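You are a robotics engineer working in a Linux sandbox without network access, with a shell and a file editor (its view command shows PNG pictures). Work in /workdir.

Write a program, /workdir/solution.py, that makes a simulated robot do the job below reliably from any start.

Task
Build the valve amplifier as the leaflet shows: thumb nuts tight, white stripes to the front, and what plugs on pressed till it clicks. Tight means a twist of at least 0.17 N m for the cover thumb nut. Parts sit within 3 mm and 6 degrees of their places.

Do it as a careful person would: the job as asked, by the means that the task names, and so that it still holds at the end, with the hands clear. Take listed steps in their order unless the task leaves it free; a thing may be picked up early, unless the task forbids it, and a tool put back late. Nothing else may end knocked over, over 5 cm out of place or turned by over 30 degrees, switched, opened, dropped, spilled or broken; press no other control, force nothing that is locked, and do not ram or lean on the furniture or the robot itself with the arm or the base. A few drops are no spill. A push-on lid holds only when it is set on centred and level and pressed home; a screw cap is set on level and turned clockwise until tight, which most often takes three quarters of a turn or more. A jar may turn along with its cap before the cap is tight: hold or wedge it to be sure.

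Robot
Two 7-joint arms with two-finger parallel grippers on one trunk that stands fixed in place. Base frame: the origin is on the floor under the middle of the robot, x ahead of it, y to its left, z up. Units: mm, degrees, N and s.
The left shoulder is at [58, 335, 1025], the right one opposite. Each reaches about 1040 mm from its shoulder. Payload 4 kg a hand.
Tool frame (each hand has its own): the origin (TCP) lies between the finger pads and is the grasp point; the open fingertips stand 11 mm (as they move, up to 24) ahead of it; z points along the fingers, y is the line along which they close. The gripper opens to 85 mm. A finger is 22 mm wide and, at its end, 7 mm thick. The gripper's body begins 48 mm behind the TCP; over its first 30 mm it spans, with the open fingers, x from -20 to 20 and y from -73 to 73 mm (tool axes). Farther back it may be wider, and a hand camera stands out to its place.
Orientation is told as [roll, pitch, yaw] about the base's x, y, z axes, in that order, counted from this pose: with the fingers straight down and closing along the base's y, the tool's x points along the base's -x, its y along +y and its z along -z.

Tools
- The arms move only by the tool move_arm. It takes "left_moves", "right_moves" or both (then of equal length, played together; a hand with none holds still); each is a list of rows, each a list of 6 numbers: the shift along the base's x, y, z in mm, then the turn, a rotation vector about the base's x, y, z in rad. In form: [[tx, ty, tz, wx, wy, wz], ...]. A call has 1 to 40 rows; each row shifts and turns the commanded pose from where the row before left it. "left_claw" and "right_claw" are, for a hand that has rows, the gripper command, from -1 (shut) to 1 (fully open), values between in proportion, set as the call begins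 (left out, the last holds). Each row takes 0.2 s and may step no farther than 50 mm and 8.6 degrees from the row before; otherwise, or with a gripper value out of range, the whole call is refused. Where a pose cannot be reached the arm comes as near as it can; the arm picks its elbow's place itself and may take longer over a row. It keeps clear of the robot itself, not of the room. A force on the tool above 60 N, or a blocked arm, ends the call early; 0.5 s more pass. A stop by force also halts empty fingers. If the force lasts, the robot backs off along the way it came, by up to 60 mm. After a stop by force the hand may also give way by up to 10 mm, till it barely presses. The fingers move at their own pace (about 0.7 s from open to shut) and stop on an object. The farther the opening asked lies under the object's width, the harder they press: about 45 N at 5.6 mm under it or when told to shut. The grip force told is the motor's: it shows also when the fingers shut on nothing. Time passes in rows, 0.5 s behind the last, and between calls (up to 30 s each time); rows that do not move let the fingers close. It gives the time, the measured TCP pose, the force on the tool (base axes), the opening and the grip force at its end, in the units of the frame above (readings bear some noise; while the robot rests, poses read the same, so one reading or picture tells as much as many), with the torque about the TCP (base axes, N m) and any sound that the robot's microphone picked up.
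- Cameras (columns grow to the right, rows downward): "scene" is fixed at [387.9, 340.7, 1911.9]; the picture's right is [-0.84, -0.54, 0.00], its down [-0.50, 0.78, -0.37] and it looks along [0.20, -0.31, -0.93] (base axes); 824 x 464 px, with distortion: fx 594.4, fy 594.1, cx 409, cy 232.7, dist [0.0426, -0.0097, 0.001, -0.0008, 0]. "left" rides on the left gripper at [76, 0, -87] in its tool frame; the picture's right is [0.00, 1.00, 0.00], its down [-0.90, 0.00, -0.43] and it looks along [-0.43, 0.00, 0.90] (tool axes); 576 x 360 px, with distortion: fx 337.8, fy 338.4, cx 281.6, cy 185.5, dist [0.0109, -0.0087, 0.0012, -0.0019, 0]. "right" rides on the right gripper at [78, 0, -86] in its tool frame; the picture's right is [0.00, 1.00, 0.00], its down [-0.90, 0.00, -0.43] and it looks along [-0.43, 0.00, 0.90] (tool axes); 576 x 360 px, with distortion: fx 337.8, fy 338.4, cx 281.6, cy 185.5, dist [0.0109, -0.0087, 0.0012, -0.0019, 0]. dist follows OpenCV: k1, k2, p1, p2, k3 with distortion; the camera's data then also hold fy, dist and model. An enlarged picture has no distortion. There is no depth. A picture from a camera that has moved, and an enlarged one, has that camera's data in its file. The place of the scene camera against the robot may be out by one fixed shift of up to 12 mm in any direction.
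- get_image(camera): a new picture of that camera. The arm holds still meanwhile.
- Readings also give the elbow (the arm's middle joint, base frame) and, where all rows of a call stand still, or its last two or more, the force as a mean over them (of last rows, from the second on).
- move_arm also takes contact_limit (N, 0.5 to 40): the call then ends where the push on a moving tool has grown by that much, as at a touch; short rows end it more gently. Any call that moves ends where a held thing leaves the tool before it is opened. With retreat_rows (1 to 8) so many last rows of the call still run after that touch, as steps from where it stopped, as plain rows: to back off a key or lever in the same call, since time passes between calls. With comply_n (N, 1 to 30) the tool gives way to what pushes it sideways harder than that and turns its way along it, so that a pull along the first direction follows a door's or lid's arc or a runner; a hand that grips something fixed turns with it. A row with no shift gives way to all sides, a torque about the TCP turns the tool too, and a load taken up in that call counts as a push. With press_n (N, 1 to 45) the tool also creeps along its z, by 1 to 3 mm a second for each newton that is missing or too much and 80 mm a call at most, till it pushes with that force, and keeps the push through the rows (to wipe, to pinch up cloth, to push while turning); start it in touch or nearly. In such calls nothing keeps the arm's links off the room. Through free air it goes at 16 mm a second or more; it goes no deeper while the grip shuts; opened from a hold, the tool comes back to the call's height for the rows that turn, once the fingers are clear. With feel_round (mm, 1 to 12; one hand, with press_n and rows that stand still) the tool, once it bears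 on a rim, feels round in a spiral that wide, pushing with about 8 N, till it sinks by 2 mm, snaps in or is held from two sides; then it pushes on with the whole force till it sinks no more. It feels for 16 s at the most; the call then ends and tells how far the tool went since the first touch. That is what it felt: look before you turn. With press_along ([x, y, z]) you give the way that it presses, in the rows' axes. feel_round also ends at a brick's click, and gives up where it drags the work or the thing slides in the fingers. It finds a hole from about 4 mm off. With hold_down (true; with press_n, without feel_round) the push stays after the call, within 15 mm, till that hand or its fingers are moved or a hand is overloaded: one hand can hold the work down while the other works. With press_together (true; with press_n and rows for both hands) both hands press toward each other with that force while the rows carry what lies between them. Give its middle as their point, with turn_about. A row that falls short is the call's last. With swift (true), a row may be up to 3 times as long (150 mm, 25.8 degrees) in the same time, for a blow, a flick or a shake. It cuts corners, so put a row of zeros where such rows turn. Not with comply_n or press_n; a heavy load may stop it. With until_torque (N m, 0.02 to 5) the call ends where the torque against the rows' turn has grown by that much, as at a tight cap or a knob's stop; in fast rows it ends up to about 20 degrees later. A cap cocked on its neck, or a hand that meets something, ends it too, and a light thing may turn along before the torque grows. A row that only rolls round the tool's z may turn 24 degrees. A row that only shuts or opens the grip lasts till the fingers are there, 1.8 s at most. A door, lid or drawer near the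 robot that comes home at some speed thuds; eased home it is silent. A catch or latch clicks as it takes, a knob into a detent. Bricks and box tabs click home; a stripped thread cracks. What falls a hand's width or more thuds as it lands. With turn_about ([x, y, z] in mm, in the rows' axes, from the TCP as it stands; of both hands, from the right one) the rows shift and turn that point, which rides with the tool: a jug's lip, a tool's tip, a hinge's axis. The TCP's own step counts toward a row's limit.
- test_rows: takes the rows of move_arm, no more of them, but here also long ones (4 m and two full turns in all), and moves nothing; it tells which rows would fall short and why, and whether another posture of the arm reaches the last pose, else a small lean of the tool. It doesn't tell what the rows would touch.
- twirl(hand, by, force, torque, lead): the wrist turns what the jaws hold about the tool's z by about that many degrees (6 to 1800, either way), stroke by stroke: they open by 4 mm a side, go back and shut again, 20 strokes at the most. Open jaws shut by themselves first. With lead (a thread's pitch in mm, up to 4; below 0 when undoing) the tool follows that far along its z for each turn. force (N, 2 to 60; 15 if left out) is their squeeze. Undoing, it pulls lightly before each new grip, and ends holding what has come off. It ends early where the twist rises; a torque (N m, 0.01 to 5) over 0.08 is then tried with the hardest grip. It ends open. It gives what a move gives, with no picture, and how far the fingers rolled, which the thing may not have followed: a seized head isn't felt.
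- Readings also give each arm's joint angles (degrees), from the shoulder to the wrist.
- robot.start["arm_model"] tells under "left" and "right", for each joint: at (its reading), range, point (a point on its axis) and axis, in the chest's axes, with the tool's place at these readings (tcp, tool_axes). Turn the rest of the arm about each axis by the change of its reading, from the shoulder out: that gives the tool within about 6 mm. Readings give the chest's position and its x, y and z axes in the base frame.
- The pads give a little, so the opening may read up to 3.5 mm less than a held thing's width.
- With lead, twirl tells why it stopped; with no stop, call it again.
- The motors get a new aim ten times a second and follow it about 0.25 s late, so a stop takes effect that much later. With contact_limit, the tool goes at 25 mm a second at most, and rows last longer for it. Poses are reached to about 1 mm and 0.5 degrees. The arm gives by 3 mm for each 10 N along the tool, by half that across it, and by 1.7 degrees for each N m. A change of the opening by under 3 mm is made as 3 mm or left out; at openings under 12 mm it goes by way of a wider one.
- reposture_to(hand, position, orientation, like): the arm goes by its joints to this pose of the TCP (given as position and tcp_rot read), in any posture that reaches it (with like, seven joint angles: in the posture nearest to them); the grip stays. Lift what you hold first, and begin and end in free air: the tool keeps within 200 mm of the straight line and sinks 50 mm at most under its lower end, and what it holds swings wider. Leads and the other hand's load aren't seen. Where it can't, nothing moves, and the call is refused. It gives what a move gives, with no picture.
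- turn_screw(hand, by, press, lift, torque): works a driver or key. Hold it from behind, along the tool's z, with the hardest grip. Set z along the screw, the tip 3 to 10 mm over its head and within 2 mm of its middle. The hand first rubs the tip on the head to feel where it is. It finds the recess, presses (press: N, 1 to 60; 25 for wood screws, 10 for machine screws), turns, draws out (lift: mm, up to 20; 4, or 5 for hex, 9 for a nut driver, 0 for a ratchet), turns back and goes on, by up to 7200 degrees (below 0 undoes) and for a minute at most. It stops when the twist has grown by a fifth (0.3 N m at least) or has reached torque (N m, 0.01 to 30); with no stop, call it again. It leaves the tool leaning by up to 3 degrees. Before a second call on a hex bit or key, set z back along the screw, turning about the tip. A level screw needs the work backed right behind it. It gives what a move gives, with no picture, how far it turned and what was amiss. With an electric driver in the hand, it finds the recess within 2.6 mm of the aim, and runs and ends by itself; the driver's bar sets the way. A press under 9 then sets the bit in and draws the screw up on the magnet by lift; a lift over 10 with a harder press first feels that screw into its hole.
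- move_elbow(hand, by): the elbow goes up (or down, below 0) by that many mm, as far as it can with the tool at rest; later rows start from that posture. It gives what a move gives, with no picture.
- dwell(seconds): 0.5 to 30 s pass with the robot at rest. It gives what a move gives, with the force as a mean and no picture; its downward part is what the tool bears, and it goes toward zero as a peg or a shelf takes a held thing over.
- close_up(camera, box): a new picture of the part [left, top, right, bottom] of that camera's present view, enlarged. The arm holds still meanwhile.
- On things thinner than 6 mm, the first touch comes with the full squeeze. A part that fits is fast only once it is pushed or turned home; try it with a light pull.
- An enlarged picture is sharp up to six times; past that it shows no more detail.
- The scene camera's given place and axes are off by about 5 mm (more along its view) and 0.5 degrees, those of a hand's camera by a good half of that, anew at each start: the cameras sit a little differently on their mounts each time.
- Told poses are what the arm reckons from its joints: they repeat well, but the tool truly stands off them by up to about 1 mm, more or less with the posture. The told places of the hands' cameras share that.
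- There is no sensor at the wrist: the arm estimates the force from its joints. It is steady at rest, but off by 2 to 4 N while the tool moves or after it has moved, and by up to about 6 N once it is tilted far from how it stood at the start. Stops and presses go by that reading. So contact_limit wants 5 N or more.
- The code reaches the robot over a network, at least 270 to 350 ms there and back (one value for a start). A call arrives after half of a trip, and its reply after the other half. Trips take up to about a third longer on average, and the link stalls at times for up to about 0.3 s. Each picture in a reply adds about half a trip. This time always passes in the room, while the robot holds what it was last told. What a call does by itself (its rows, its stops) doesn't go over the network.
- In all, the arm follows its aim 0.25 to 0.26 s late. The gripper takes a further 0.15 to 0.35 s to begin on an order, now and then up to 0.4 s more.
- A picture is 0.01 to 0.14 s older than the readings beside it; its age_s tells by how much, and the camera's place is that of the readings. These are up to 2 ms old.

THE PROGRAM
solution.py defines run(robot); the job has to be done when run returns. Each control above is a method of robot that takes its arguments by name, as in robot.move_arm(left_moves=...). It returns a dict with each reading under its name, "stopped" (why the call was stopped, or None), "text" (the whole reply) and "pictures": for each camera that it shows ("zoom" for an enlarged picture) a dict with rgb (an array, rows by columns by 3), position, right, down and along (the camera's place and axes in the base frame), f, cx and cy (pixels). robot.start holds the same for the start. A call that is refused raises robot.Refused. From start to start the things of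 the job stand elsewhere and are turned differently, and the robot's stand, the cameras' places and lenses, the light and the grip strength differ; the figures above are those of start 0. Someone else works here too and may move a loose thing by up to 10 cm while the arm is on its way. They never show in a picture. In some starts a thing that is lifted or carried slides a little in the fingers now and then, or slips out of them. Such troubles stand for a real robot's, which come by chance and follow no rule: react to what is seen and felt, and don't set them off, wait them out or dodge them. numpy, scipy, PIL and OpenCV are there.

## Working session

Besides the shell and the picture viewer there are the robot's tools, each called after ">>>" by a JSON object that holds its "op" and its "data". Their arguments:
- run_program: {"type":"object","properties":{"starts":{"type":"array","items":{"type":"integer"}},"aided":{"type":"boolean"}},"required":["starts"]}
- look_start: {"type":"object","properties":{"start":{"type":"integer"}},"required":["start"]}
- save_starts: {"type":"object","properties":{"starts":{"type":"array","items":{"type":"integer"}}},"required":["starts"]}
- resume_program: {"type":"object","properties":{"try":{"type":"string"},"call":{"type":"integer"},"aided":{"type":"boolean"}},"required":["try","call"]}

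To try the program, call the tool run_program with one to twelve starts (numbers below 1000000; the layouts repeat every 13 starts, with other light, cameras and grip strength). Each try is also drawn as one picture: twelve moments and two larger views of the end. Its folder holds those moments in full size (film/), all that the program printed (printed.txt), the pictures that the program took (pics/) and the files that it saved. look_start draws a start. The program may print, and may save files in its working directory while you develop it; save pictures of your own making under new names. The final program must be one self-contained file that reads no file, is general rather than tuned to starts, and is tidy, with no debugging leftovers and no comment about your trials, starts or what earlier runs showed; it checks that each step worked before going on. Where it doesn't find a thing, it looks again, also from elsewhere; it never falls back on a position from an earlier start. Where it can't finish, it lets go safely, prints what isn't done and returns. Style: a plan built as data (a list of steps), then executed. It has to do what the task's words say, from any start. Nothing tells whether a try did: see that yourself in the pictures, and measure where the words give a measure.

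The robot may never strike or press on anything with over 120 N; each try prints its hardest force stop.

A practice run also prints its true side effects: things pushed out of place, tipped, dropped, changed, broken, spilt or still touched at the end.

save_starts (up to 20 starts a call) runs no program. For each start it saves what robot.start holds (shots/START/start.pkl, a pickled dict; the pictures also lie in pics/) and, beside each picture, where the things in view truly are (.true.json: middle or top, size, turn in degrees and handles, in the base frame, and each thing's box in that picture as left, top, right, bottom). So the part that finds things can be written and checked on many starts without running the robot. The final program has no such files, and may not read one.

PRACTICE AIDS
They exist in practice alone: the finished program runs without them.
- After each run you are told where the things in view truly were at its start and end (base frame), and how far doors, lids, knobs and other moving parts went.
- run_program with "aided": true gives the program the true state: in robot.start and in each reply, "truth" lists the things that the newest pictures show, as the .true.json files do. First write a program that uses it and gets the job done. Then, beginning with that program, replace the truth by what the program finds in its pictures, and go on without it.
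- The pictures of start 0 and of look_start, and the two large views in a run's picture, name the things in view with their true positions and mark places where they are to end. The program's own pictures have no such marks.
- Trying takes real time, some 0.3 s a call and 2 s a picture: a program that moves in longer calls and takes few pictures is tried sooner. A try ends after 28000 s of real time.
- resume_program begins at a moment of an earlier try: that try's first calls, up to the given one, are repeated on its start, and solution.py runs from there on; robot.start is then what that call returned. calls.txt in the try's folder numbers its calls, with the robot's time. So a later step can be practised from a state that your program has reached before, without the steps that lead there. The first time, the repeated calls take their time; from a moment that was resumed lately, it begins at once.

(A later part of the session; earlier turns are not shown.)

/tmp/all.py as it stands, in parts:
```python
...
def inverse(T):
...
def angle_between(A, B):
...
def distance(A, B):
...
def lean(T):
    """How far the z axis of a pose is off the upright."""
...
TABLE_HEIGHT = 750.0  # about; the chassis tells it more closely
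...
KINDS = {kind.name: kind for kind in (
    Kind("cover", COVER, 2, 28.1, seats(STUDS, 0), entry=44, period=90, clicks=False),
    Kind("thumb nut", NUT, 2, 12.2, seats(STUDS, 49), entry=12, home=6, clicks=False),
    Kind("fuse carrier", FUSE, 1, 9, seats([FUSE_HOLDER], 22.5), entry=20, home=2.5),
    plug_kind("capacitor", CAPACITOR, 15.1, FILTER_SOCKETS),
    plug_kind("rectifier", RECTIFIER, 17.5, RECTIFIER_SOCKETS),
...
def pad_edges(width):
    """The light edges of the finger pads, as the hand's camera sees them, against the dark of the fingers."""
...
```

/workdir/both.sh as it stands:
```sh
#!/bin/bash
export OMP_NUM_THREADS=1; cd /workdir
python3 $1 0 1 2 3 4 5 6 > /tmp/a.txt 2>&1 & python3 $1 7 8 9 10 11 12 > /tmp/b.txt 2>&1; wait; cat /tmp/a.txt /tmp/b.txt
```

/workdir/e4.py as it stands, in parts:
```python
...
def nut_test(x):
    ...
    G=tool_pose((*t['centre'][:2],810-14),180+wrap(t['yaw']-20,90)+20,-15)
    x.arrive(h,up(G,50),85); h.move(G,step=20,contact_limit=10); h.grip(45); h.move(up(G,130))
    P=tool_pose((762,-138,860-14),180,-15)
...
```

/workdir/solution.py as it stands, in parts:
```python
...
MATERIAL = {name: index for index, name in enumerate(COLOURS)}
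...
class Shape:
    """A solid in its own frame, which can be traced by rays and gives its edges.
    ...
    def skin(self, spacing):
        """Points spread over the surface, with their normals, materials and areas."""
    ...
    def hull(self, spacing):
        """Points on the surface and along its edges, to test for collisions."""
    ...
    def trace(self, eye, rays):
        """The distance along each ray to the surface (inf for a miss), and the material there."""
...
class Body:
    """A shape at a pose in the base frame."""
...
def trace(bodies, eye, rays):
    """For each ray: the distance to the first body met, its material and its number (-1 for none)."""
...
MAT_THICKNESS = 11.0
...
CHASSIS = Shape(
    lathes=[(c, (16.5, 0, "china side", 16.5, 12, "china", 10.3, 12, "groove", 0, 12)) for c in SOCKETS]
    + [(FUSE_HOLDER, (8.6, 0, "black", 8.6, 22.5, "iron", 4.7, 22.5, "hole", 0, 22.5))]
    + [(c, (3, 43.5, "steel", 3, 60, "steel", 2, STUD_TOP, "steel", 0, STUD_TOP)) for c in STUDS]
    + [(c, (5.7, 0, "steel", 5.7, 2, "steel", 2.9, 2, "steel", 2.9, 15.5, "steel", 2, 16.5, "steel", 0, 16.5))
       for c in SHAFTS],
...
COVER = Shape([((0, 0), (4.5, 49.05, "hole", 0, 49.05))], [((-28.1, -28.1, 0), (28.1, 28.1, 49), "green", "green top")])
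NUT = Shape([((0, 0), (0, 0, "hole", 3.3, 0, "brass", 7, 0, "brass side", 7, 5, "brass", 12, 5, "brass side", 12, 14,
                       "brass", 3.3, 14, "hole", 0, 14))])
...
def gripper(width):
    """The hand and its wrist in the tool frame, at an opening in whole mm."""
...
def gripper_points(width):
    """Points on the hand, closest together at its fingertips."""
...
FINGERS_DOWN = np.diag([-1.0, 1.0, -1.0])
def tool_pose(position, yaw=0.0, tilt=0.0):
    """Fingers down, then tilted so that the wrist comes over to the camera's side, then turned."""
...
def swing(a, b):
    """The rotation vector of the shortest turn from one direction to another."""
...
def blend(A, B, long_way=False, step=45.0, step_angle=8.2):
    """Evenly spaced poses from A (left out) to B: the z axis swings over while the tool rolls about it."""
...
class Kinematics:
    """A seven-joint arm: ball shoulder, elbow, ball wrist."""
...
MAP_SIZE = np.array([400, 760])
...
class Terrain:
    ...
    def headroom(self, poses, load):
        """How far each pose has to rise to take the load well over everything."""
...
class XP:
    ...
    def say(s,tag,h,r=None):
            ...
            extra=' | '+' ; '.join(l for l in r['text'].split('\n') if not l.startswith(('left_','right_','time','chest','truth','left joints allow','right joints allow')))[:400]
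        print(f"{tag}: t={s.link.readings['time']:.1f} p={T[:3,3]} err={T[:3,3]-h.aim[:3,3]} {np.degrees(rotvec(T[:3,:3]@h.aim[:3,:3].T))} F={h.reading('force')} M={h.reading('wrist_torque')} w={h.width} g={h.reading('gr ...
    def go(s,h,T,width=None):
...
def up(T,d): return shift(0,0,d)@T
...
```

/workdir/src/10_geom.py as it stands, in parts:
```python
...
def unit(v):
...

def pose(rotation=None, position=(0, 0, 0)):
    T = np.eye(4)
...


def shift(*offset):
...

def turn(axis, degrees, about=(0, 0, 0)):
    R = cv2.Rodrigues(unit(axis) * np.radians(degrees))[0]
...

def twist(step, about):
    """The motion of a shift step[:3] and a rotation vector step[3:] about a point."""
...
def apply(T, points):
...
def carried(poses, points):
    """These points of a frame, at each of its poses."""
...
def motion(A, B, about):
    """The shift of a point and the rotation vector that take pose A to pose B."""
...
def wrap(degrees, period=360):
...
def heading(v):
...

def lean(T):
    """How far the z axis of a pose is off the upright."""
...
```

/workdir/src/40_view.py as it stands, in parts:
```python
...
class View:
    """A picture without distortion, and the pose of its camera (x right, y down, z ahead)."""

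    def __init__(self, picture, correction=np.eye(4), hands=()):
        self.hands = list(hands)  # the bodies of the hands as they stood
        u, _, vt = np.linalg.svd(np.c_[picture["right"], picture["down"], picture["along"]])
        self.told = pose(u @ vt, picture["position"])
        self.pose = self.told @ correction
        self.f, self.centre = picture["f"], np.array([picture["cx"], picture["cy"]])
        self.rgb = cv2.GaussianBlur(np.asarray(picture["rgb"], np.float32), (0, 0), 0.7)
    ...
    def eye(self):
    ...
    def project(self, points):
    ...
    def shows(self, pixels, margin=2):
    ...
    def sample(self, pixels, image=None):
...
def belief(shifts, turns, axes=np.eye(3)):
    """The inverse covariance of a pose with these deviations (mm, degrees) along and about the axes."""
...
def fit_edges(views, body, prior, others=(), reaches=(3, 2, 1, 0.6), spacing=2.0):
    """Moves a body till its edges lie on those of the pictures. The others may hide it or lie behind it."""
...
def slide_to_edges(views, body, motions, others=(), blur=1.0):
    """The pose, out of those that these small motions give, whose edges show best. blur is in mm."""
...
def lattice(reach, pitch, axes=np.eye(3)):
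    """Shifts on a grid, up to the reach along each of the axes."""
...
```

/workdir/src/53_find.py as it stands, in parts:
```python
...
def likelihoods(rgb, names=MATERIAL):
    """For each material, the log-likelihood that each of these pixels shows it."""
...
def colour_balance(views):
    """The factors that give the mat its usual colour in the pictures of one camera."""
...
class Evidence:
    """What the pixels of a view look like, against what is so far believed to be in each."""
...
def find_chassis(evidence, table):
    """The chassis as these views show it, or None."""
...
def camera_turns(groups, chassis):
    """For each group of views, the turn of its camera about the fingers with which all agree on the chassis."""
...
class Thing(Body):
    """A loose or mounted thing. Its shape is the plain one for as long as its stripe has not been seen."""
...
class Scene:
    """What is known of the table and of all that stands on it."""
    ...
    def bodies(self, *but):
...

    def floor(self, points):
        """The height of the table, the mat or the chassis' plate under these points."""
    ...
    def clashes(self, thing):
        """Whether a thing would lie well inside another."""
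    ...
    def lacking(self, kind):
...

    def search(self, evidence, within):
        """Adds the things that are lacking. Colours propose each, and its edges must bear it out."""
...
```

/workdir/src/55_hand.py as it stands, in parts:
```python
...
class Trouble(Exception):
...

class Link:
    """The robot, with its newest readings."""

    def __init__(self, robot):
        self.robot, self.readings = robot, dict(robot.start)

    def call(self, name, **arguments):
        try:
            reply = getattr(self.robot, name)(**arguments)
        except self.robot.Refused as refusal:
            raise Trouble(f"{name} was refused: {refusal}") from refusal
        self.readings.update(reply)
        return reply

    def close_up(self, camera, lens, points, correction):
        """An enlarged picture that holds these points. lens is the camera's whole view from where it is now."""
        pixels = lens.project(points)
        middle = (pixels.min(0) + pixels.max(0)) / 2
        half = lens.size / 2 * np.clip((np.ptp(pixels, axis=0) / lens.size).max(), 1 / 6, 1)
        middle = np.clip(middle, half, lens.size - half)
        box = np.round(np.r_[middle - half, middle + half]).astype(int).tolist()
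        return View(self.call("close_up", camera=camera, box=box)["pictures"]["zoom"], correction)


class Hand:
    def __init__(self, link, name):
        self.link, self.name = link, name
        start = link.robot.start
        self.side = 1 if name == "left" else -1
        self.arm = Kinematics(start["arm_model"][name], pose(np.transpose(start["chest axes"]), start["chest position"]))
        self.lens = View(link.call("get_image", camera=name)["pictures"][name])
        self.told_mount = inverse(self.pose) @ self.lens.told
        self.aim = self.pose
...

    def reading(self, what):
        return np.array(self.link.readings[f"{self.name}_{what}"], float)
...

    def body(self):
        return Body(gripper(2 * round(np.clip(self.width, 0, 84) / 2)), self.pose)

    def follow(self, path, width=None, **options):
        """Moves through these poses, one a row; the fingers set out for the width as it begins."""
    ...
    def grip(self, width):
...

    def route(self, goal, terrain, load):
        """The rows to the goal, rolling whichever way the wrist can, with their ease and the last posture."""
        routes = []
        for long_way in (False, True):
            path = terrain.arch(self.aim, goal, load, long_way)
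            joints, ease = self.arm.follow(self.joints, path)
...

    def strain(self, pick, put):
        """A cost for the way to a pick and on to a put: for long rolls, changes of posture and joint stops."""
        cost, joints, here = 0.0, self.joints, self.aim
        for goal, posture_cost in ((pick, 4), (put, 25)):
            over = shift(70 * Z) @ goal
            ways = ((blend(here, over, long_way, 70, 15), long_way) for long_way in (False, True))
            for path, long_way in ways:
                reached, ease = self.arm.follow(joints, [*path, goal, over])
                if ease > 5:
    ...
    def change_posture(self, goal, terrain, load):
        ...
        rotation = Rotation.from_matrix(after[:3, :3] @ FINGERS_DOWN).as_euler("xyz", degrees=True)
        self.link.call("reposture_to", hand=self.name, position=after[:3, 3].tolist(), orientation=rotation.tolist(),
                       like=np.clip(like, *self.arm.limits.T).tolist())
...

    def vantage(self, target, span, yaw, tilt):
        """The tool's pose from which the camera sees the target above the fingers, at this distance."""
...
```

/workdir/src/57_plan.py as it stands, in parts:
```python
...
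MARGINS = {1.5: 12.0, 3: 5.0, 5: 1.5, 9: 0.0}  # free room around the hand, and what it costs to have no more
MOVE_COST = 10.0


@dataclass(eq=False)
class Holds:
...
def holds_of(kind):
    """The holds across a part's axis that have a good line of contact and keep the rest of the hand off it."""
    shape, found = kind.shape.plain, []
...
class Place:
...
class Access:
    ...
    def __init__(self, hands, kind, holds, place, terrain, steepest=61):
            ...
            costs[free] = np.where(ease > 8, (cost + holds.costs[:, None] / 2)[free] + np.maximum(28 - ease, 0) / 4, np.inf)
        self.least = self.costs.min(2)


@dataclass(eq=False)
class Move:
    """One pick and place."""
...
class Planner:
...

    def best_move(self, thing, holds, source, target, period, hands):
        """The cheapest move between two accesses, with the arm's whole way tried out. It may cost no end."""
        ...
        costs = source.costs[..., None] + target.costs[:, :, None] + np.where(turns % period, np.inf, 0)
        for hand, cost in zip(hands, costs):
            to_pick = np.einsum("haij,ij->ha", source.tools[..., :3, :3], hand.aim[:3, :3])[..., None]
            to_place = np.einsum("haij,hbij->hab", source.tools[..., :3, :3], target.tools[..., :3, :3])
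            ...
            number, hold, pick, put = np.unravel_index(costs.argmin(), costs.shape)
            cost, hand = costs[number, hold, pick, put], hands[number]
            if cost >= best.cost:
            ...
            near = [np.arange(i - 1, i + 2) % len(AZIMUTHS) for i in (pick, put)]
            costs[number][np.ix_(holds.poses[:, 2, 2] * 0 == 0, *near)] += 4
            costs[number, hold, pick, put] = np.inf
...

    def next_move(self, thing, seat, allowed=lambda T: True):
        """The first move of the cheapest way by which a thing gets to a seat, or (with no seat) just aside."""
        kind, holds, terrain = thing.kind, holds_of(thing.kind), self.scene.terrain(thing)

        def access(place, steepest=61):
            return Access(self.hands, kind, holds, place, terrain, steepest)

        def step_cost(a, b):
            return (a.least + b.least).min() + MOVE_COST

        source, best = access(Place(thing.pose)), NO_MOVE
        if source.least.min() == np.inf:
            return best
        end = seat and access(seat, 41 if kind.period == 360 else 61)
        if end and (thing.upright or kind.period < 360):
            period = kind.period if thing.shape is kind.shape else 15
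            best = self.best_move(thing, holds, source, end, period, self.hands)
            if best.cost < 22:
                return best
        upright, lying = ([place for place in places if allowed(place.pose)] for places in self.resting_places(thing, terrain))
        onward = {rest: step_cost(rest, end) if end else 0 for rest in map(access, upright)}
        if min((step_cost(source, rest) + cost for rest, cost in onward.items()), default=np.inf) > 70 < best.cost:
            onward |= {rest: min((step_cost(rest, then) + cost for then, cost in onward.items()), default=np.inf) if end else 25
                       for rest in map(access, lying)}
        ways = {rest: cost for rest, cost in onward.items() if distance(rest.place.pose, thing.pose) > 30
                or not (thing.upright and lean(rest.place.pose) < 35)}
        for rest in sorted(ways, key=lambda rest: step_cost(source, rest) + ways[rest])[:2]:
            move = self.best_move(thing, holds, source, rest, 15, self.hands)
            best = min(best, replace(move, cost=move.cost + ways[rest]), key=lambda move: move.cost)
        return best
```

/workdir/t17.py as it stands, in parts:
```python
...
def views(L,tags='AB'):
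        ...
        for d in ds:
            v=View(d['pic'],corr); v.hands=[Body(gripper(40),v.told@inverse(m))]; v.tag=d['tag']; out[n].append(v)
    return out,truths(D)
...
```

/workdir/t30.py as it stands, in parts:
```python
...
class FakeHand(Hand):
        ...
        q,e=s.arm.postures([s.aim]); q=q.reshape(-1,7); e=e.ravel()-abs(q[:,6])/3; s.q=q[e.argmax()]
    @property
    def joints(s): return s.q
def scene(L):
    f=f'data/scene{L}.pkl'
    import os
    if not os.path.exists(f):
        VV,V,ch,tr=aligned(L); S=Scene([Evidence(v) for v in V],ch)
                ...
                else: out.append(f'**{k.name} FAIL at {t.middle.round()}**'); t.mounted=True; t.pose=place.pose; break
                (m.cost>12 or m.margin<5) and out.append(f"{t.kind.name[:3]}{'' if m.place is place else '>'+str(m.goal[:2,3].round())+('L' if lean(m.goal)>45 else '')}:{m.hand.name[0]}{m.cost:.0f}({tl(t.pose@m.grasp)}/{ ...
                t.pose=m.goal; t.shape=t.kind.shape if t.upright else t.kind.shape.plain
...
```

View /workdir/view/a.png

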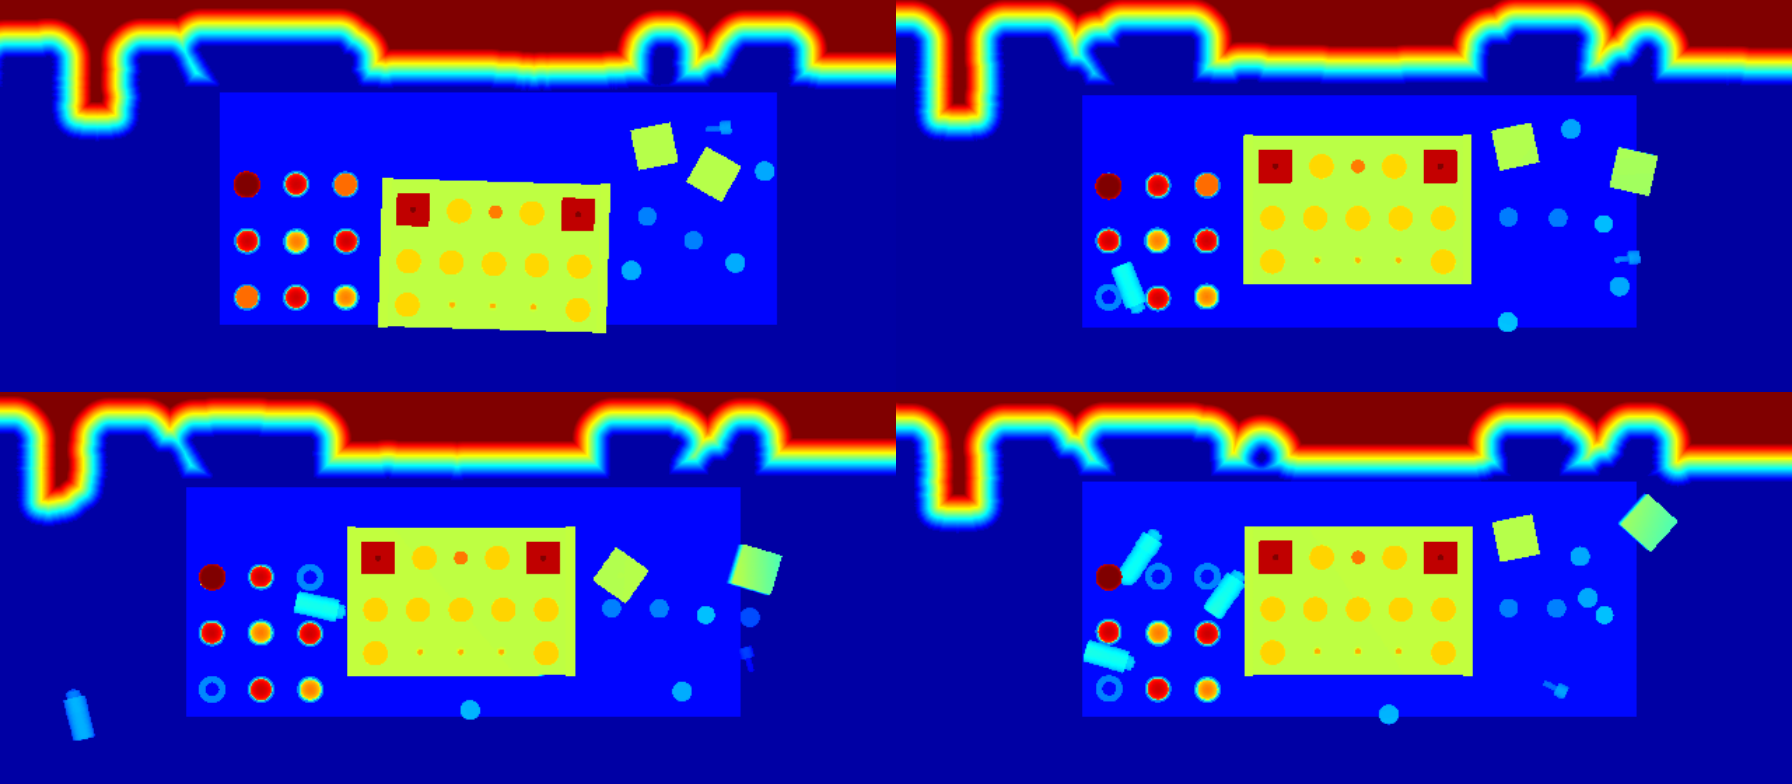

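```bash
cd /workdir && python3 - <<'E'
p='src/57_plan.py'; s=open(p).read()
a=s.index('    def next_move(')
s=s[:a]+'''    def next_move(self, thing, seat, allowed=lambda T: True):
        """The first move of the cheapest way by which a thing gets to a seat, or (with no seat) just aside."""
        kind, holds, terrain = thing.kind, holds_of(thing.kind), self.scene.terrain(thing)

        def access(place, steepest=61):
            return Access(self.hands, kind, holds, place, terrain, steepest)

        def onward(start, ways):
            return min((start.step_cost(rest) + cost for rest, cost in ways.items()), default=np.inf)

        source, best = access(Place(thing.pose)), NO_MOVE
        if source.least.min() == np.inf:
            return best
        ends = {access(seat, 41 if kind.striped else 61): 0} if seat else {}
        if seat and (thing.upright or not kind.striped):
            best = self.best_move(thing, holds, source, *ends, kind.period if thing.shape is kind.shape else 15)
        if best.cost < 22:
            return best
        upright, lying = ([place for place in places if allowed(place.pose)] for places in self.resting_places(thing, terrain))
        ways = {rest: onward(rest, ends) if seat else 0 for rest in map(access, upright)}
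        if min(onward(source, ways) - 20, best.cost) > 28:
            after = ways if kind.striped else ways | ends
            ways = ways | {rest: onward(rest, after) if seat else 25 for rest in map(access, lying)}
        if thing.upright:
            ways = {rest: cost for rest, cost in ways.items() if distance(rest.place.pose, thing.pose) > 30}
        for rest in sorted(ways, key=lambda rest: source.step_cost(rest) + ways[rest])[:3]:
            if source.step_cost(rest) + ways[rest] < best.cost + MOVE_COST:
                move = self.best_move(thing, holds, source, rest, 15)
                best = min(best, replace(move, cost=move.cost + ways[rest]), key=lambda move: move.cost)
        return best

    def way_down(self, hand, thing, grasp, width):
        """The resting place on which the hand can best set down what it holds, and the thing's pose there."""
        terrain = self.scene.terrain(thing)
        holds = Holds(grasp[None], np.array([width]), np.zeros(1))
        options = [(access.costs[0, 0, k] + 10 * (lean(place.pose) > 45) + angle_between(hand.aim, tool) / 30, place, tool)
                   for places in self.resting_places(thing, terrain) for place in places
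                   for access in [Access([hand], thing.kind, holds, place, terrain)] for k, tool in enumerate(access.tools[0])]
        cost, place, tool = min(options, key=lambda option: option[0], default=(np.inf, None, None))
        return (place, tool @ inverse(grasp)) if cost < np.inf else None
'''
s=s.replace('''        self.least = self.costs.min(2)
''','''        self.least = self.costs.min(2)

    def step_cost(self, other):
        return (self.least + other.least).min() + MOVE_COST
''')
s=s.replace("target, period, hands):","target, period):").replace("zip(hands, costs):\n            to_pick","zip(self.hands, costs):\n            to_pick").replace("costs[number, hold, pick, put], hands[number]","costs[number, hold, pick, put], self.hands[number]")
s=s.replace("costs[number][np.ix_(holds.poses[:, 2, 2] * 0 == 0, *near)] += 4","costs[number][np.ix_(np.arange(len(holds.poses)), *near)] += 4")
open(p,'w').write(s)
p='src/30_parts.py'; s=open(p).read()
s=s.replace('''    @property
    def least_gain''','''    @property
    def striped(self):
        return bool(self.shape.marks)

    @property
    def least_gain''')
open(p,'w').write(s)
E
sed -i 's/(m.cost>12 or m.margin<5)/(m.cost>18 or m.margin<5)/' t30.py; ./both.sh t30.py
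```

```text
{'cover': 512, 'thumb nut': 313, 'fuse carrier': 613, 'capacitor': 636, 'rectifier': 664, 'power valve': 546, 'driver valve': 346, 'knob': 543} 5.099849462509155
0 26 fus>[ 690. -311.]L:r26(15/0 m9)
1 23 fus>[ 696. -261.]L:r28(15/0 m5) kno>[ 586. -258.]:r31(43/52 m3)
2 25 fus:r19(38/52 m9) CLEAR cap>[655. 196.]:r25(45/45 m5)
3 19 cap>[574. 385.]:r23(27/60 m9)
4 19 
5 23 cap>[818. 203.]L:l69(16/21 m3) cap>[574. 335.]:l38(40/52 m2)
6 48 CLEAR cap>[735. 264.]:l31(32/60 m3) cap>[ 609. -260.]L:l49(15/15 m3) cap>[656. 335.]:l22(45/45 m9) pow>[ 586. -292.]L:l36(29/30 m5) pow>[575. 265.]:l20(30/60 m9)
{'cover': 512, 'thumb nut': 313, 'fuse carrier': 613, 'capacitor': 636, 'rectifier': 664, 'power valve': 546, 'driver valve': 346, 'knob': 543} 5.142764091491699
7 32 cap>[576. 334.]:l28(32/60 m5) cap>[576. 334.]:l24(28/60 m9) kno>[ 584. -370.]:r22(30/60 m9)
8 25 fus>[ 629. -214.]L:r23(0/0 m9) cap>[572. 384.]:l37(33/60 m2) kno>[ 582. -208.]:r26(36/52 m9)
9 32 fus>[ 614. -261.]L:r43(15/0 m2) CLEAR cap>[ 614. -281.]L:l50(14/21 m2) cap>[734. 196.]:r22(30/60 m9) cap>[654. 196.]:l27(38/52 m9)
10 29 fus>[ 586. -353.]L:r28(0/0 m5) cap>[575. 334.]:r24(29/60 m5) cap>[ 586. -373.]L:r35(34/30 m5) cap>[735. 195.]:r18(45/45 m9)
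11 18 cap>[576. 334.]:l24(47/45 m9) kno:r11(0/0 m3)
12 29 fus>[ 709. -208.]L:r23(0/0 m9) cap>[574. 384.]:l30(29/60 m9) pow>[575. 315.]:l22(29/60 m9)
```

```bash
cd /workdir && cat > src/54_look.py <<'E'


# ---------------------------------------------------------------------------
# Looking closely at things that are known
# ---------------------------------------------------------------------------

def around(point, radius):
    return point + radius * np.vstack([np.eye(3), -np.eye(3)])


def in_sight(view, points, bodies):
    """Which of these points the view holds, with none of the bodies in front of them."""
    nearest = trace([*bodies, *view.hands], view.eye, unit(points - view.eye))[0]
    return view.shows(view.project(points)) & (nearest > np.linalg.norm(points - view.eye, axis=1) - 1.5)


def sighting(view, body, others):
    """The share of a body's near side that shows, and how much more its colours are its own than the ground's."""
    points, normals, materials, areas = body.shape.skin(max(2.5, body.shape.radius / 9))
    points, normals = apply(body.pose, points), normals @ body.pose[:3, :3].T
    weight = areas * np.maximum(np.sum(unit(view.eye - points) * normals, 1), 0)
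    shown = weight * in_sight(view, points, [body, *others])
    odds = likelihoods(view.sample(view.project(points)))
    ground = odds[[MATERIAL[name] for name in ("mat", "table", "plate")]].max(0)
    gains = np.clip(odds[materials, np.arange(len(points))] - ground, -3.5, 5)
    return shown.sum() / weight.sum(), shown @ gains / max(shown.sum(), 1e-6)


def find_stripe(view, shape, T, others):
    """The pose, turned about its axis till the stripe lies where the view shows it; None if it shows none."""
    low, high = map(np.array, shape.marks[-1][:2])
    on_top = high[2] - low[2] < 1
    line = np.linspace(low, high, 12)[1:-1] * [0, 1, 1]
    yaws = np.arange(0, 360, 1.5)
    poses = np.array([T @ turn(Z, yaw) for yaw in yaws])
    points = carried(poses, line).astype(float)
    to_eye = unit(view.eye - points[:, 0])
    across, facing, along = np.einsum("ki,kij->jk", to_eye, poses[:, :3, :3] * [1, -1, 1])
    square_on = along > 0.4 if on_top else facing > np.maximum(0.2, 0.5 * np.abs(across))
    shown = square_on[:, None] & in_sight(view, points.reshape(-1, 3), [Body(shape, T), *others]).reshape(len(yaws), -1)
    lanes = [view.sample(view.project(carried(poses, line + x * X))).min(-1)
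             for x in (-high[0] - 1.1, -high[0] / 2, high[0] / 2, high[0] + 1.1)]
    contrast = np.minimum(lanes[1], lanes[2]) - np.maximum(lanes[0], lanes[3])
    scores = np.sum(contrast * shown, 1) / np.maximum(shown.sum(1), 5)
    log('stripe', round(scores.max()), shown[scores.argmax()].sum(), np.sort(scores[np.abs(wrap(yaws - yaws[scores.argmax()])) > 20])[-1].round())  #DEV
    if scores.max() < 30:
        return None
    offsets = wrap(yaws - yaws[scores.argmax()])
    weights = np.maximum(scores - scores.max() / 2, 0) * (np.abs(offsets) < 12)
    T = poses[scores.argmax()] @ turn(Z, weights @ offsets / weights.sum())
    return fit_edges([view], Body(shape, T), belief(0.3, (0.3, 0.3, 2), T[:3, :3]), others, (0.8, 0.5), 1.0).pose


def read_stripe(view, thing, others):
    """Turns a thing to its stripe if the view shows that. A knob shows by it which of its ends is the top."""
    flipped = thing.pose @ turn(X, 180, thing.shape.middle)
    for T in [thing.pose] + [flipped] * (not thing.kind.plug):
        T = find_stripe(view, thing.kind.shape, T, others)
        if T is not None:
            thing.pose, thing.shape = T, thing.kind.shape
            return True
    return False


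def review(scene, views):
    """Refits the loose things that these views show, and seeks those that aren't where they were."""
    confirmed, doubted = [], {}
    for thing in [thing for thing in scene.things if not thing.mounted]:
        others = scene.bodies(thing)
        showing = [view for view in views if view.holds(thing) and sighting(view, thing, others)[0] > 0.4]
        if showing:
            fit = scene.fit(thing, showing, 7.5)
            likeness = max(sighting(view, Body(thing.shape, fit.pose), others)[1] for view in showing)
            log('review', thing.kind.name, round(lean(fit.pose)), thing.middle, apply(fit.pose, thing.shape.middle) - thing.middle, round(fit.support, 2), fit.count, round(likeness, 1))  #DEV
            if fit.support > (0.45 if thing.kind.plug or not thing.kind.seats else 0.62) and likeness > 0.5:
                thing.pose = fit.pose
                confirmed.append(thing)
            elif thing.kind.seats:
                doubted[thing] = max(sighting(view, thing, others)[1] for view in showing)
    scene.things = [thing for thing in scene.things if thing not in doubted]
    if any(scene.lacking(kind) for kind in KINDS.values() if kind.seats):
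        known = len(scene.things)
        scene.search([Evidence(view) for view in views])
        confirmed += scene.things[known:]
        log('searched', [(t.kind.name, t.middle.round(), round(lean(t.pose))) for t in scene.things[known:]])  #DEV
    for thing, likeness in doubted.items():
        if likeness > 1 and scene.lacking(thing.kind) > 0 and not scene.clashes(thing):
            scene.things.append(thing)
    return confirmed


def squared(kind, grasp):
    """The grasp once the fingers have closed, which centres the thing and lays its sides flat on the pads."""
    T = inverse(grasp)
    jaws = T[1, :3]
    flat = np.eye(3)[np.abs(jaws).argmax()] * np.sign(jaws[np.abs(jaws).argmax()]) if kind.shape is COVER else jaws * [1, 1, 0]
    pivot = apply(T, kind.shape.middle)
    T = twist(np.r_[0, -pivot[1], 0, swing(T[:3, :3] @ unit(flat), Y)], pivot) @ T
    return inverse(T)


def fit_held(view, thing, others):
    """The fit of a thing between the fingers. It may have slid along the pads, or turned between them."""
    tool = view.hands[0].pose
    axes = np.c_[np.cross(tool[:3, 1], thing.pose[:3, 2]), tool[:3, 1], thing.pose[:3, 2]]
    still = fit_edges([view], thing, belief(0.7, (0.7, 1.2, 1.5), axes), others, (1.5, 1, 0.6), 1.5)
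    pads = apply(tool, 12 * Z)
    motions = [slide @ turn(tool[:3, 1], angle, pads) for slide in lattice((9, 0, 13.5), 1.5, axes) for angle in range(-16, 17, 4)]
    T = slide_to_edges([view], thing, motions, others)
    slid = fit_edges([view], Body(thing.shape, T), belief((2, 0.7, 2), (0.7, 4, 3), axes), others, (2, 1, 0.6), 1.5)
    log('held', *[x for f in (still, slid) for x in (round(f.support, 2), f.count, motion(thing.pose, f.pose, thing.middle).reshape(2, 3) @ axes * [[1], [57.3]])])  #DEV
    return slid if slid.count > 1.12 * still.count + 3 else still


def fit_chassis(views, scene, extra=()):
    """The fit of the chassis close to where it is thought to be."""
    others = [body for body in scene.bodies() if body is not scene.chassis] + list(extra)
    fit = fit_edges(views, scene.chassis, belief((3, 3, 1.2), (0.25, 0.25, 1)), others, (3, 2, 1, 0.6), 3.0)
    log('chassis', round(fit.support, 2), fit.count, motion(scene.chassis.pose, fit.pose, scene.chassis.middle) * [1, 1, 1, 57, 57, 57])  #DEV
    return fit
E
python3 - <<'E'
p='/workdir/src/53_find.py'; s=open(p).read()
s=s.replace("def search(self, evidence, within):","def search(self, evidence, within=220):")
open(p,'w').write(s)
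p='/workdir/src/55_hand.py'; s=open(p).read()
a=s.index('class Link:'); b=s.index('    def reading(')
s=s[:a]+'''class Link:
    """The robot, with its newest readings and what it has heard."""

    def __init__(self, robot):
        self.robot, self.readings, self.sounds = robot, dict(robot.start), []

    def call(self, name, **arguments):
        try:
            reply = getattr(self.robot, name)(**arguments)
        except self.robot.Refused as refusal:
            raise Trouble(f"{name} was refused: {refusal}") from refusal
        self.readings.update(reply)
        self.sounds += [line for line in reply["text"].splitlines() if line.startswith("heard")]
        note(self, name, arguments, reply)  #DEV
        return reply


class Hand:
    SIGHT = unit([0, -0.19, 1])  # in the camera's frame: the middle of what it sees above the fingers

    def __init__(self, link, name):
        self.link, self.name = link, name
        start = link.robot.start
        self.side = 1 if name == "left" else -1
        self.arm = Kinematics(start["arm_model"][name], pose(np.transpose(start["chest axes"]), start["chest position"]))
        self.lens = View(link.call("get_image", camera=name)["pictures"][name])
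        self.told_mount = self.mount = inverse(self.pose) @ self.lens.told  # the camera in the tool frame
        self.balance = np.ones(3, np.float32)
        self.aim, self.parked = self.pose, False
        self.retreat = np.array([380, 380 * self.side, 1300])

'''+s[b:]
a=s.index('    @property\n    def mount'); b=s.index('    @property\n    def joints')
s=s[:a]+s[b:]
a=s.index('    def body(self)'); b=s.index('    def follow(')
s=s[:a]+s[b:]
s=s.replace('''    def route(self''','''    def ease_off(self):
        """Takes off the push that the hand has on something below it."""
        for _ in range(3):
            push = self.reading("force")[2]
            if push > 7:
                self.move(shift(0.3 * (push - 2) * Z) @ self.aim)
                self.aim = self.pose

    def route(self''')
s=s.replace('''    def strain(self, pick, put):
        """A cost for the way to a pick and on to a put: for long rolls, changes of posture and joint stops."""''','''    def strain(self, *goals):
        """A cost for the way to a goal and on to a second: for long rolls, changes of posture and joint stops."""''').replace("in ((pick, 4), (put, 25)):","in zip(goals, (4, 25)):")
s=s.replace('''            ways = ((blend(here, over, long_way, 70, 15), long_way) for long_way in (False, True))
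            for path, long_way in ways:
                reached, ease = self.arm.follow(joints, [*path, goal, over])''','''            for long_way in (False, True):
                reached, ease = self.arm.follow(joints, [*blend(here, over, long_way, 70, 15), goal, over])''')
a=s.index('    def vantage(')
s=s[:a]+'''    def facing(self, T, target, span):
        """The tool's pose, turned like T, from which the camera sees the target at this distance."""
        return shift(target - apply(T @ self.mount, span * self.SIGHT)) @ T

    def vantages(self, target, span, towards):
        """The poses from which the camera sees the target from this direction."""
        down = pose(FINGERS_DOWN)
        T = twist(np.r_[0, 0, 0, swing((down @ self.mount)[:3, :3] @ self.SIGHT, -towards)], np.zeros(3)) @ down
        return np.array([self.facing(turn(towards, roll) @ T, target, span) for roll in range(0, 360, 30)])

    def close_up(self, box):
        view = View(self.link.call("close_up", camera=self.name, box=box)["pictures"]["zoom"])
        view.rgb, view.tool, view.width = view.rgb * self.balance, self.pose, self.width
        self.locate(view)
        keep(self, view)  #DEV
        return view

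    def locate(self, view):
        """Places a view and the hand in it. The camera's told pose is steadier than the tool's."""
        tool = view.told @ inverse(self.told_mount)
        view.pose = tool @ self.mount
        view.hands = [Body(gripper(round(np.clip(view.width + 2, 0, 85))), tool)]

    def picture(self, points):
        """An enlarged picture that holds these points. Later moves start from where it shows the hand to be."""
        self.lens.pose = self.pose @ self.mount
        pixels, size = self.lens.project(points), self.lens.size
        half = size / 2 * np.clip((np.ptp(pixels, axis=0) / size).max(), 1 / 6, 1)
        middle = np.clip((pixels.min(0) + pixels.max(0)) / 2, half, size - half)
        view = self.close_up(np.round(np.r_[middle - half, middle + half]).astype(int).tolist())
        self.aim = view.hands[0].pose
        return view

    def panorama(self):
        """Two pictures that hold all that the camera sees above the fingers."""
        width, height = self.lens.size.tolist()
        return [self.close_up([int(left * width), 0, int((left + 0.69) * width), int(0.69 * height)]) for left in (0, 0.31)]

    def calibrate(self, views):
        """Finds the camera's true place against the fingers, which must be half open, and its colour balance."""
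        mounts = np.array([self.told_mount] + [inverse(view.tool) @ view.told for view in views])
        self.told_mount = pose(Rotation.from_matrix(mounts[:, :3, :3]).mean().as_matrix(), mounts[:, :3, 3].mean(0))
        self.balance = colour_balance(views)
        pads = pad_edges(self.width)
        view = self.picture(apply(self.pose, [(11, y, z) for y in (-44, 44) for z in (-22, 32)]))
        view.pose, view.hands = self.told_mount, []
        T = slide_to_edges([view], Body(pads, np.eye(4)), lattice((8, 8, 11), 1.5, self.told_mount[:3, :3]))
        fit = fit_edges([view], Body(pads, T), belief(4, 0.001), reaches=(1.5, 1, 0.5, 0.5), spacing=1)
        log('fingers', self.name, round(fit.support, 2), fit.pose[:3, 3], self.balance)  #DEV
        self.mount = inverse(fit.pose) @ self.told_mount if fit.support > 0.5 else self.told_mount
        for view in views:
            view.rgb = view.rgb * self.balance
            self.locate(view)
'''
open(p,'w').write(s)
p='/workdir/src/40_view.py'; s=open(p).read()
s=s.replace('''    def __init__(self, picture, correction=np.eye(4), hands=()):
        self.hands = list(hands)  # the bodies of the hands as they stood
''','''    def __init__(self, picture):
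        self.hands, self.tool, self.width = [], None, None  # the hand that took it: as a body, and as its readings
''').replace('''        self.told = pose(u @ vt, picture["position"])
        self.pose = self.told @ correction
''','''        self.pose = self.told = pose(u @ vt, picture["position"])
''')
open(p,'w').write(s)
p='/workdir/t17.py'; s=open(p).read()
s=s.replace("v=View(d['pic'],corr);","v=View(d['pic']); v.pose=v.told@corr;"); open(p,'w').write(s)
E
cat > src/60_job.py <<'E'


# ---------------------------------------------------------------------------
# The job
# ---------------------------------------------------------------------------

# From where a hand surveys its half of the table: the point that it looks at (x, and y to its own side),
# the camera's distance, and the tool's yaw and tilt.
SURVEY_STANCES = [(665, 230, 500, 0, 17), (688, 230, 580, 180, -21)]
FURTHER_STANCES = [(680, 20, 450, 180, -30), (690, 500, 480, 180, -21), (830, 260, 480, 180, -35), (540, 300, 450, 180, -5)]
UNKNOWN_TABLE = Terrain(np.full(MAP_SIZE, TABLE_HEIGHT + 150, np.float32))
HALF_OPEN = 40


def direction(bearing, slant):
    """The unit vector that leans from the upright by the slant, toward this bearing."""
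    return (turn(Z, bearing) @ turn(Y, slant))[:3, 2]


def raised(T, height):
    return shift(height * Z) @ T


@dataclass(eq=False)
class Load:
    """A thing in a hand."""
    hand: Hand
    thing: Thing
    grasp: np.ndarray
    width: int

    @property
    def points(self):
        return np.vstack([gripper_points(self.width), apply(inverse(self.grasp), self.thing.kind.shape.hull(6))])

    @property
    def gripped(self):
        return self.width - 5.5 < self.hand.width < self.width + 3.5


class Workplace:
    """The two hands and what they know of the table."""

    def __init__(self, robot):
        self.link = Link(robot)
        self.hands = [Hand(self.link, name) for name in ("left", "right")]
        self.scene = self.planner = self.load = None

    def terrain(self, *but):
        return self.scene.terrain(*but) if self.scene else UNKNOWN_TABLE

    def go(self, hand, T, width=None):
        """Takes an empty hand through free air."""
        points = closing_points(*sorted(int(np.clip(opening, 0, 85)) for opening in (hand.width, width or hand.width)))
        hand.travel(T, self.terrain(), points, width)
        hand.parked = False

    def park(self, hand):
        if not hand.parked:
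            self.go(hand, tool_pose((400, 500 * hand.side, 1080), 180, -10))
            hand.parked = True

    def use(self, hand):
        for other in self.hands:
            if other is not hand:
                self.park(other)

    def views_from(self, hand, stance):
        x, y, span, yaw, tilt = stance
        target = np.array([x, y * hand.side, TABLE_HEIGHT + MAT_THICKNESS])
        self.go(hand, hand.facing(tool_pose((0, 0, 0), yaw, tilt), target, span), HALF_OPEN)
        return hand.panorama()

    def look_from(self, target, towards, span, radius):
        """A picture of what is around a point, by the hand that gets to that side of it most easily."""
        terrain, options = self.terrain(), []
        for hand in self.hands:
            poses = hand.vantages(target, span, towards)
            poses = poses[(terrain.headroom(poses, gripper_points(60)) == 0) & (poses[:, 2, 2] < -0.4)]
            for T, ease in zip(poses, hand.arm.postures(poses)[1].max((0, 2))) if len(poses) else ():
                options += [(angle_between(hand.aim, T) / 60 + 3 * hand.parked + 20 / ease, hand, T)] if ease > 10 else []
        if not options:
            return None
        _, hand, T = min(sorted(options, key=lambda option: option[0])[:5], key=lambda o: o[0] + o[1].strain(o[2]))
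        self.use(hand)
        self.go(hand, T, 60)
        return hand, hand.picture(around(target, radius))

    def survey(self):
        """Calibrates the cameras, and finds the chassis, the mat and all that lies around."""
        groups = [[view for stance in SURVEY_STANCES for view in self.views_from(hand, stance)] for hand in self.hands]
        for hand, views in zip(self.hands, groups):
            hand.calibrate(views)
        chassis = find_chassis([Evidence(view) for views in groups for view in views], TABLE_HEIGHT)
        for stance, number in itertools.product(FURTHER_STANCES, (0, 1)):
            if not chassis:
                self.use(self.hands[number])
                groups[number] += self.views_from(self.hands[number], stance)
                chassis = find_chassis([Evidence(view) for views in groups for view in views], TABLE_HEIGHT)
        if not chassis:
            raise Trouble("the chassis was not found")
        for hand, views, error in zip(self.hands, groups, camera_turns(groups, chassis)):
            hand.mount = hand.mount @ twist(np.r_[0, 0, 0, error], inverse(hand.mount)[:3, 3])
            for view in views:
                hand.locate(view)
        views = groups[0] + groups[1]
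        chassis.pose = fit_edges(views, chassis, belief(6, (0.02, 0.02, 3)), reaches=(3, 2, 1.5), spacing=5).pose
        evidence = [Evidence(view) for view in views]
        self.scene = Scene(evidence, chassis)
        self.scene.search(evidence)
        self.planner = Planner(self.scene, self.hands)
        log('survey', chassis.pose[:3, 3], heading(chassis.pose[:3, 0]), [(k.name, self.scene.lacking(k)) for k in KINDS.values() if self.scene.lacking(k)])  #DEV

    def loose(self, kind):
        return [thing for thing in self.scene.things if thing.kind is kind and not thing.mounted]

    def hunt(self, kind, near=None):
        """Looks from one side after another till all things of a kind are known again."""
        views = []
        for towards in [direction(180, 8), direction(90, 28), direction(270, 28)] if near is not None else ():
            views += [view for _, view in filter(None, [self.look_from(near, towards, 330, 130)])]
            review(self.scene, views)
            if not self.scene.lacking(kind):
                return
        hands = sorted(self.hands, key=lambda hand: hand.parked)
        for stance, hand in itertools.product(SURVEY_STANCES[::-1] + FURTHER_STANCES, hands):
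            self.use(hand)
            views = views[-6:] + self.views_from(hand, stance)
            review(self.scene, views)
            if not self.scene.lacking(kind):
                return

    def study(self, thing):
        """Looks at a thing from one side after another till its stripe is found, or it proves to be otherwise."""
        for bearing in (180, 100, 260, 0) if thing.kind.plug else (0, 120, 240):
            towards = direction(bearing, 35) if thing.kind.plug else direction(bearing + 180, 20)
            if not thing.upright:
                towards = unit(1.2 * Z + thing.pose[:3, 2] * (-1 if bearing == 120 else 1))
            look = self.look_from(thing.middle, towards, 300, 60)
            if look:
                hand, view = look
                review(self.scene, [view])
                if thing not in self.scene.things or read_stripe(view, thing, self.scene.bodies(thing)):
                    return
        raise Trouble(f"the stripe of a {thing.kind.name} was not found")


class Job(Workplace):
    def choose(self, kind, seat):
        """The next move toward getting a thing of this kind onto the seat."""
        best = NO_MOVE
        things = sorted(self.loose(kind), key=lambda thing: (not thing.upright, thing.shape is not kind.shape,
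                                                            distance(thing.pose, seat.pose)))
        for thing in things:
            best = min(best, self.planner.next_move(thing, seat), key=lambda move: move.cost)
            if best.cost < 16:
                return best
        if best.cost == np.inf or best.margin < 3:
            for thing in things if best is NO_MOVE else [best.thing]:
                clearing = self.planner.clearing_move(thing)
                if clearing.cost < np.inf:
                    return clearing
        if best.cost == np.inf:
            raise Trouble(f"no {kind.name} can be gripped" if things else f"no {kind.name} was found")
        return best

    def room(self, thing, tool, width):
        return margins(tool[None], np.array([width]), self.terrain(thing))[0]

    def approach(self, kind, seat):
        """Plans a move and brings the hand over its thing, till a look from there bears the plan out."""
        for _ in range(8):
            if not self.loose(kind):
                self.hunt(kind)
            move = self.choose(kind, seat)
            thing, hand, before = move.thing, move.hand, move.thing.pose
            log('plan', thing.kind.name, thing.middle, hand.name, round(move.cost, 1), 'margin', move.margin, 'w', move.width, 'tilts', 180 - round(lean(thing.pose @ move.grasp)), 180 - round(lean(move.goal @ move.grasp)), 'to', move.goal[:3, 3], round(lean(move.goal)), move.place is seat)  #DEV
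            unread = thing.shape is not thing.kind.shape
            if unread and (move.place is seat if thing.kind.plug else not thing.upright):
                self.study(thing)
                continue
            opening = opening_for(move.width, move.margin)
            tool = thing.pose @ move.grasp
            self.use(hand)
            self.go(hand, raised(tool, max(30, self.terrain().headroom([tool], gripper_points(opening))[0])), opening)
            view = hand.picture(around(thing.middle, thing.shape.radius + 35))
            if thing not in review(self.scene, [view]):
                if thing in self.scene.things:
                    self.scene.things.remove(thing)
                if self.scene.lacking(thing.kind):
                    self.hunt(thing.kind, thing.middle)
                continue
            if thing.kind.striped and thing.upright:
                if not read_stripe(view, thing, self.scene.bodies(thing)) and not thing.kind.plug:
                    self.study(thing)
                    continue
            if angle_between(before, thing.pose) < 8 and (thing.shape is thing.kind.shape or move.place is not seat):
                if self.room(thing, thing.pose @ move.grasp, move.width) >= min(move.margin, 5):
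                    return move
        raise Trouble(f"the {kind.name} could not be made out")

    def pick(self, move):
        """Comes down around the thing, grips it and lifts it."""
        thing, hand = move.thing, move.hand
        tool = thing.pose @ move.grasp
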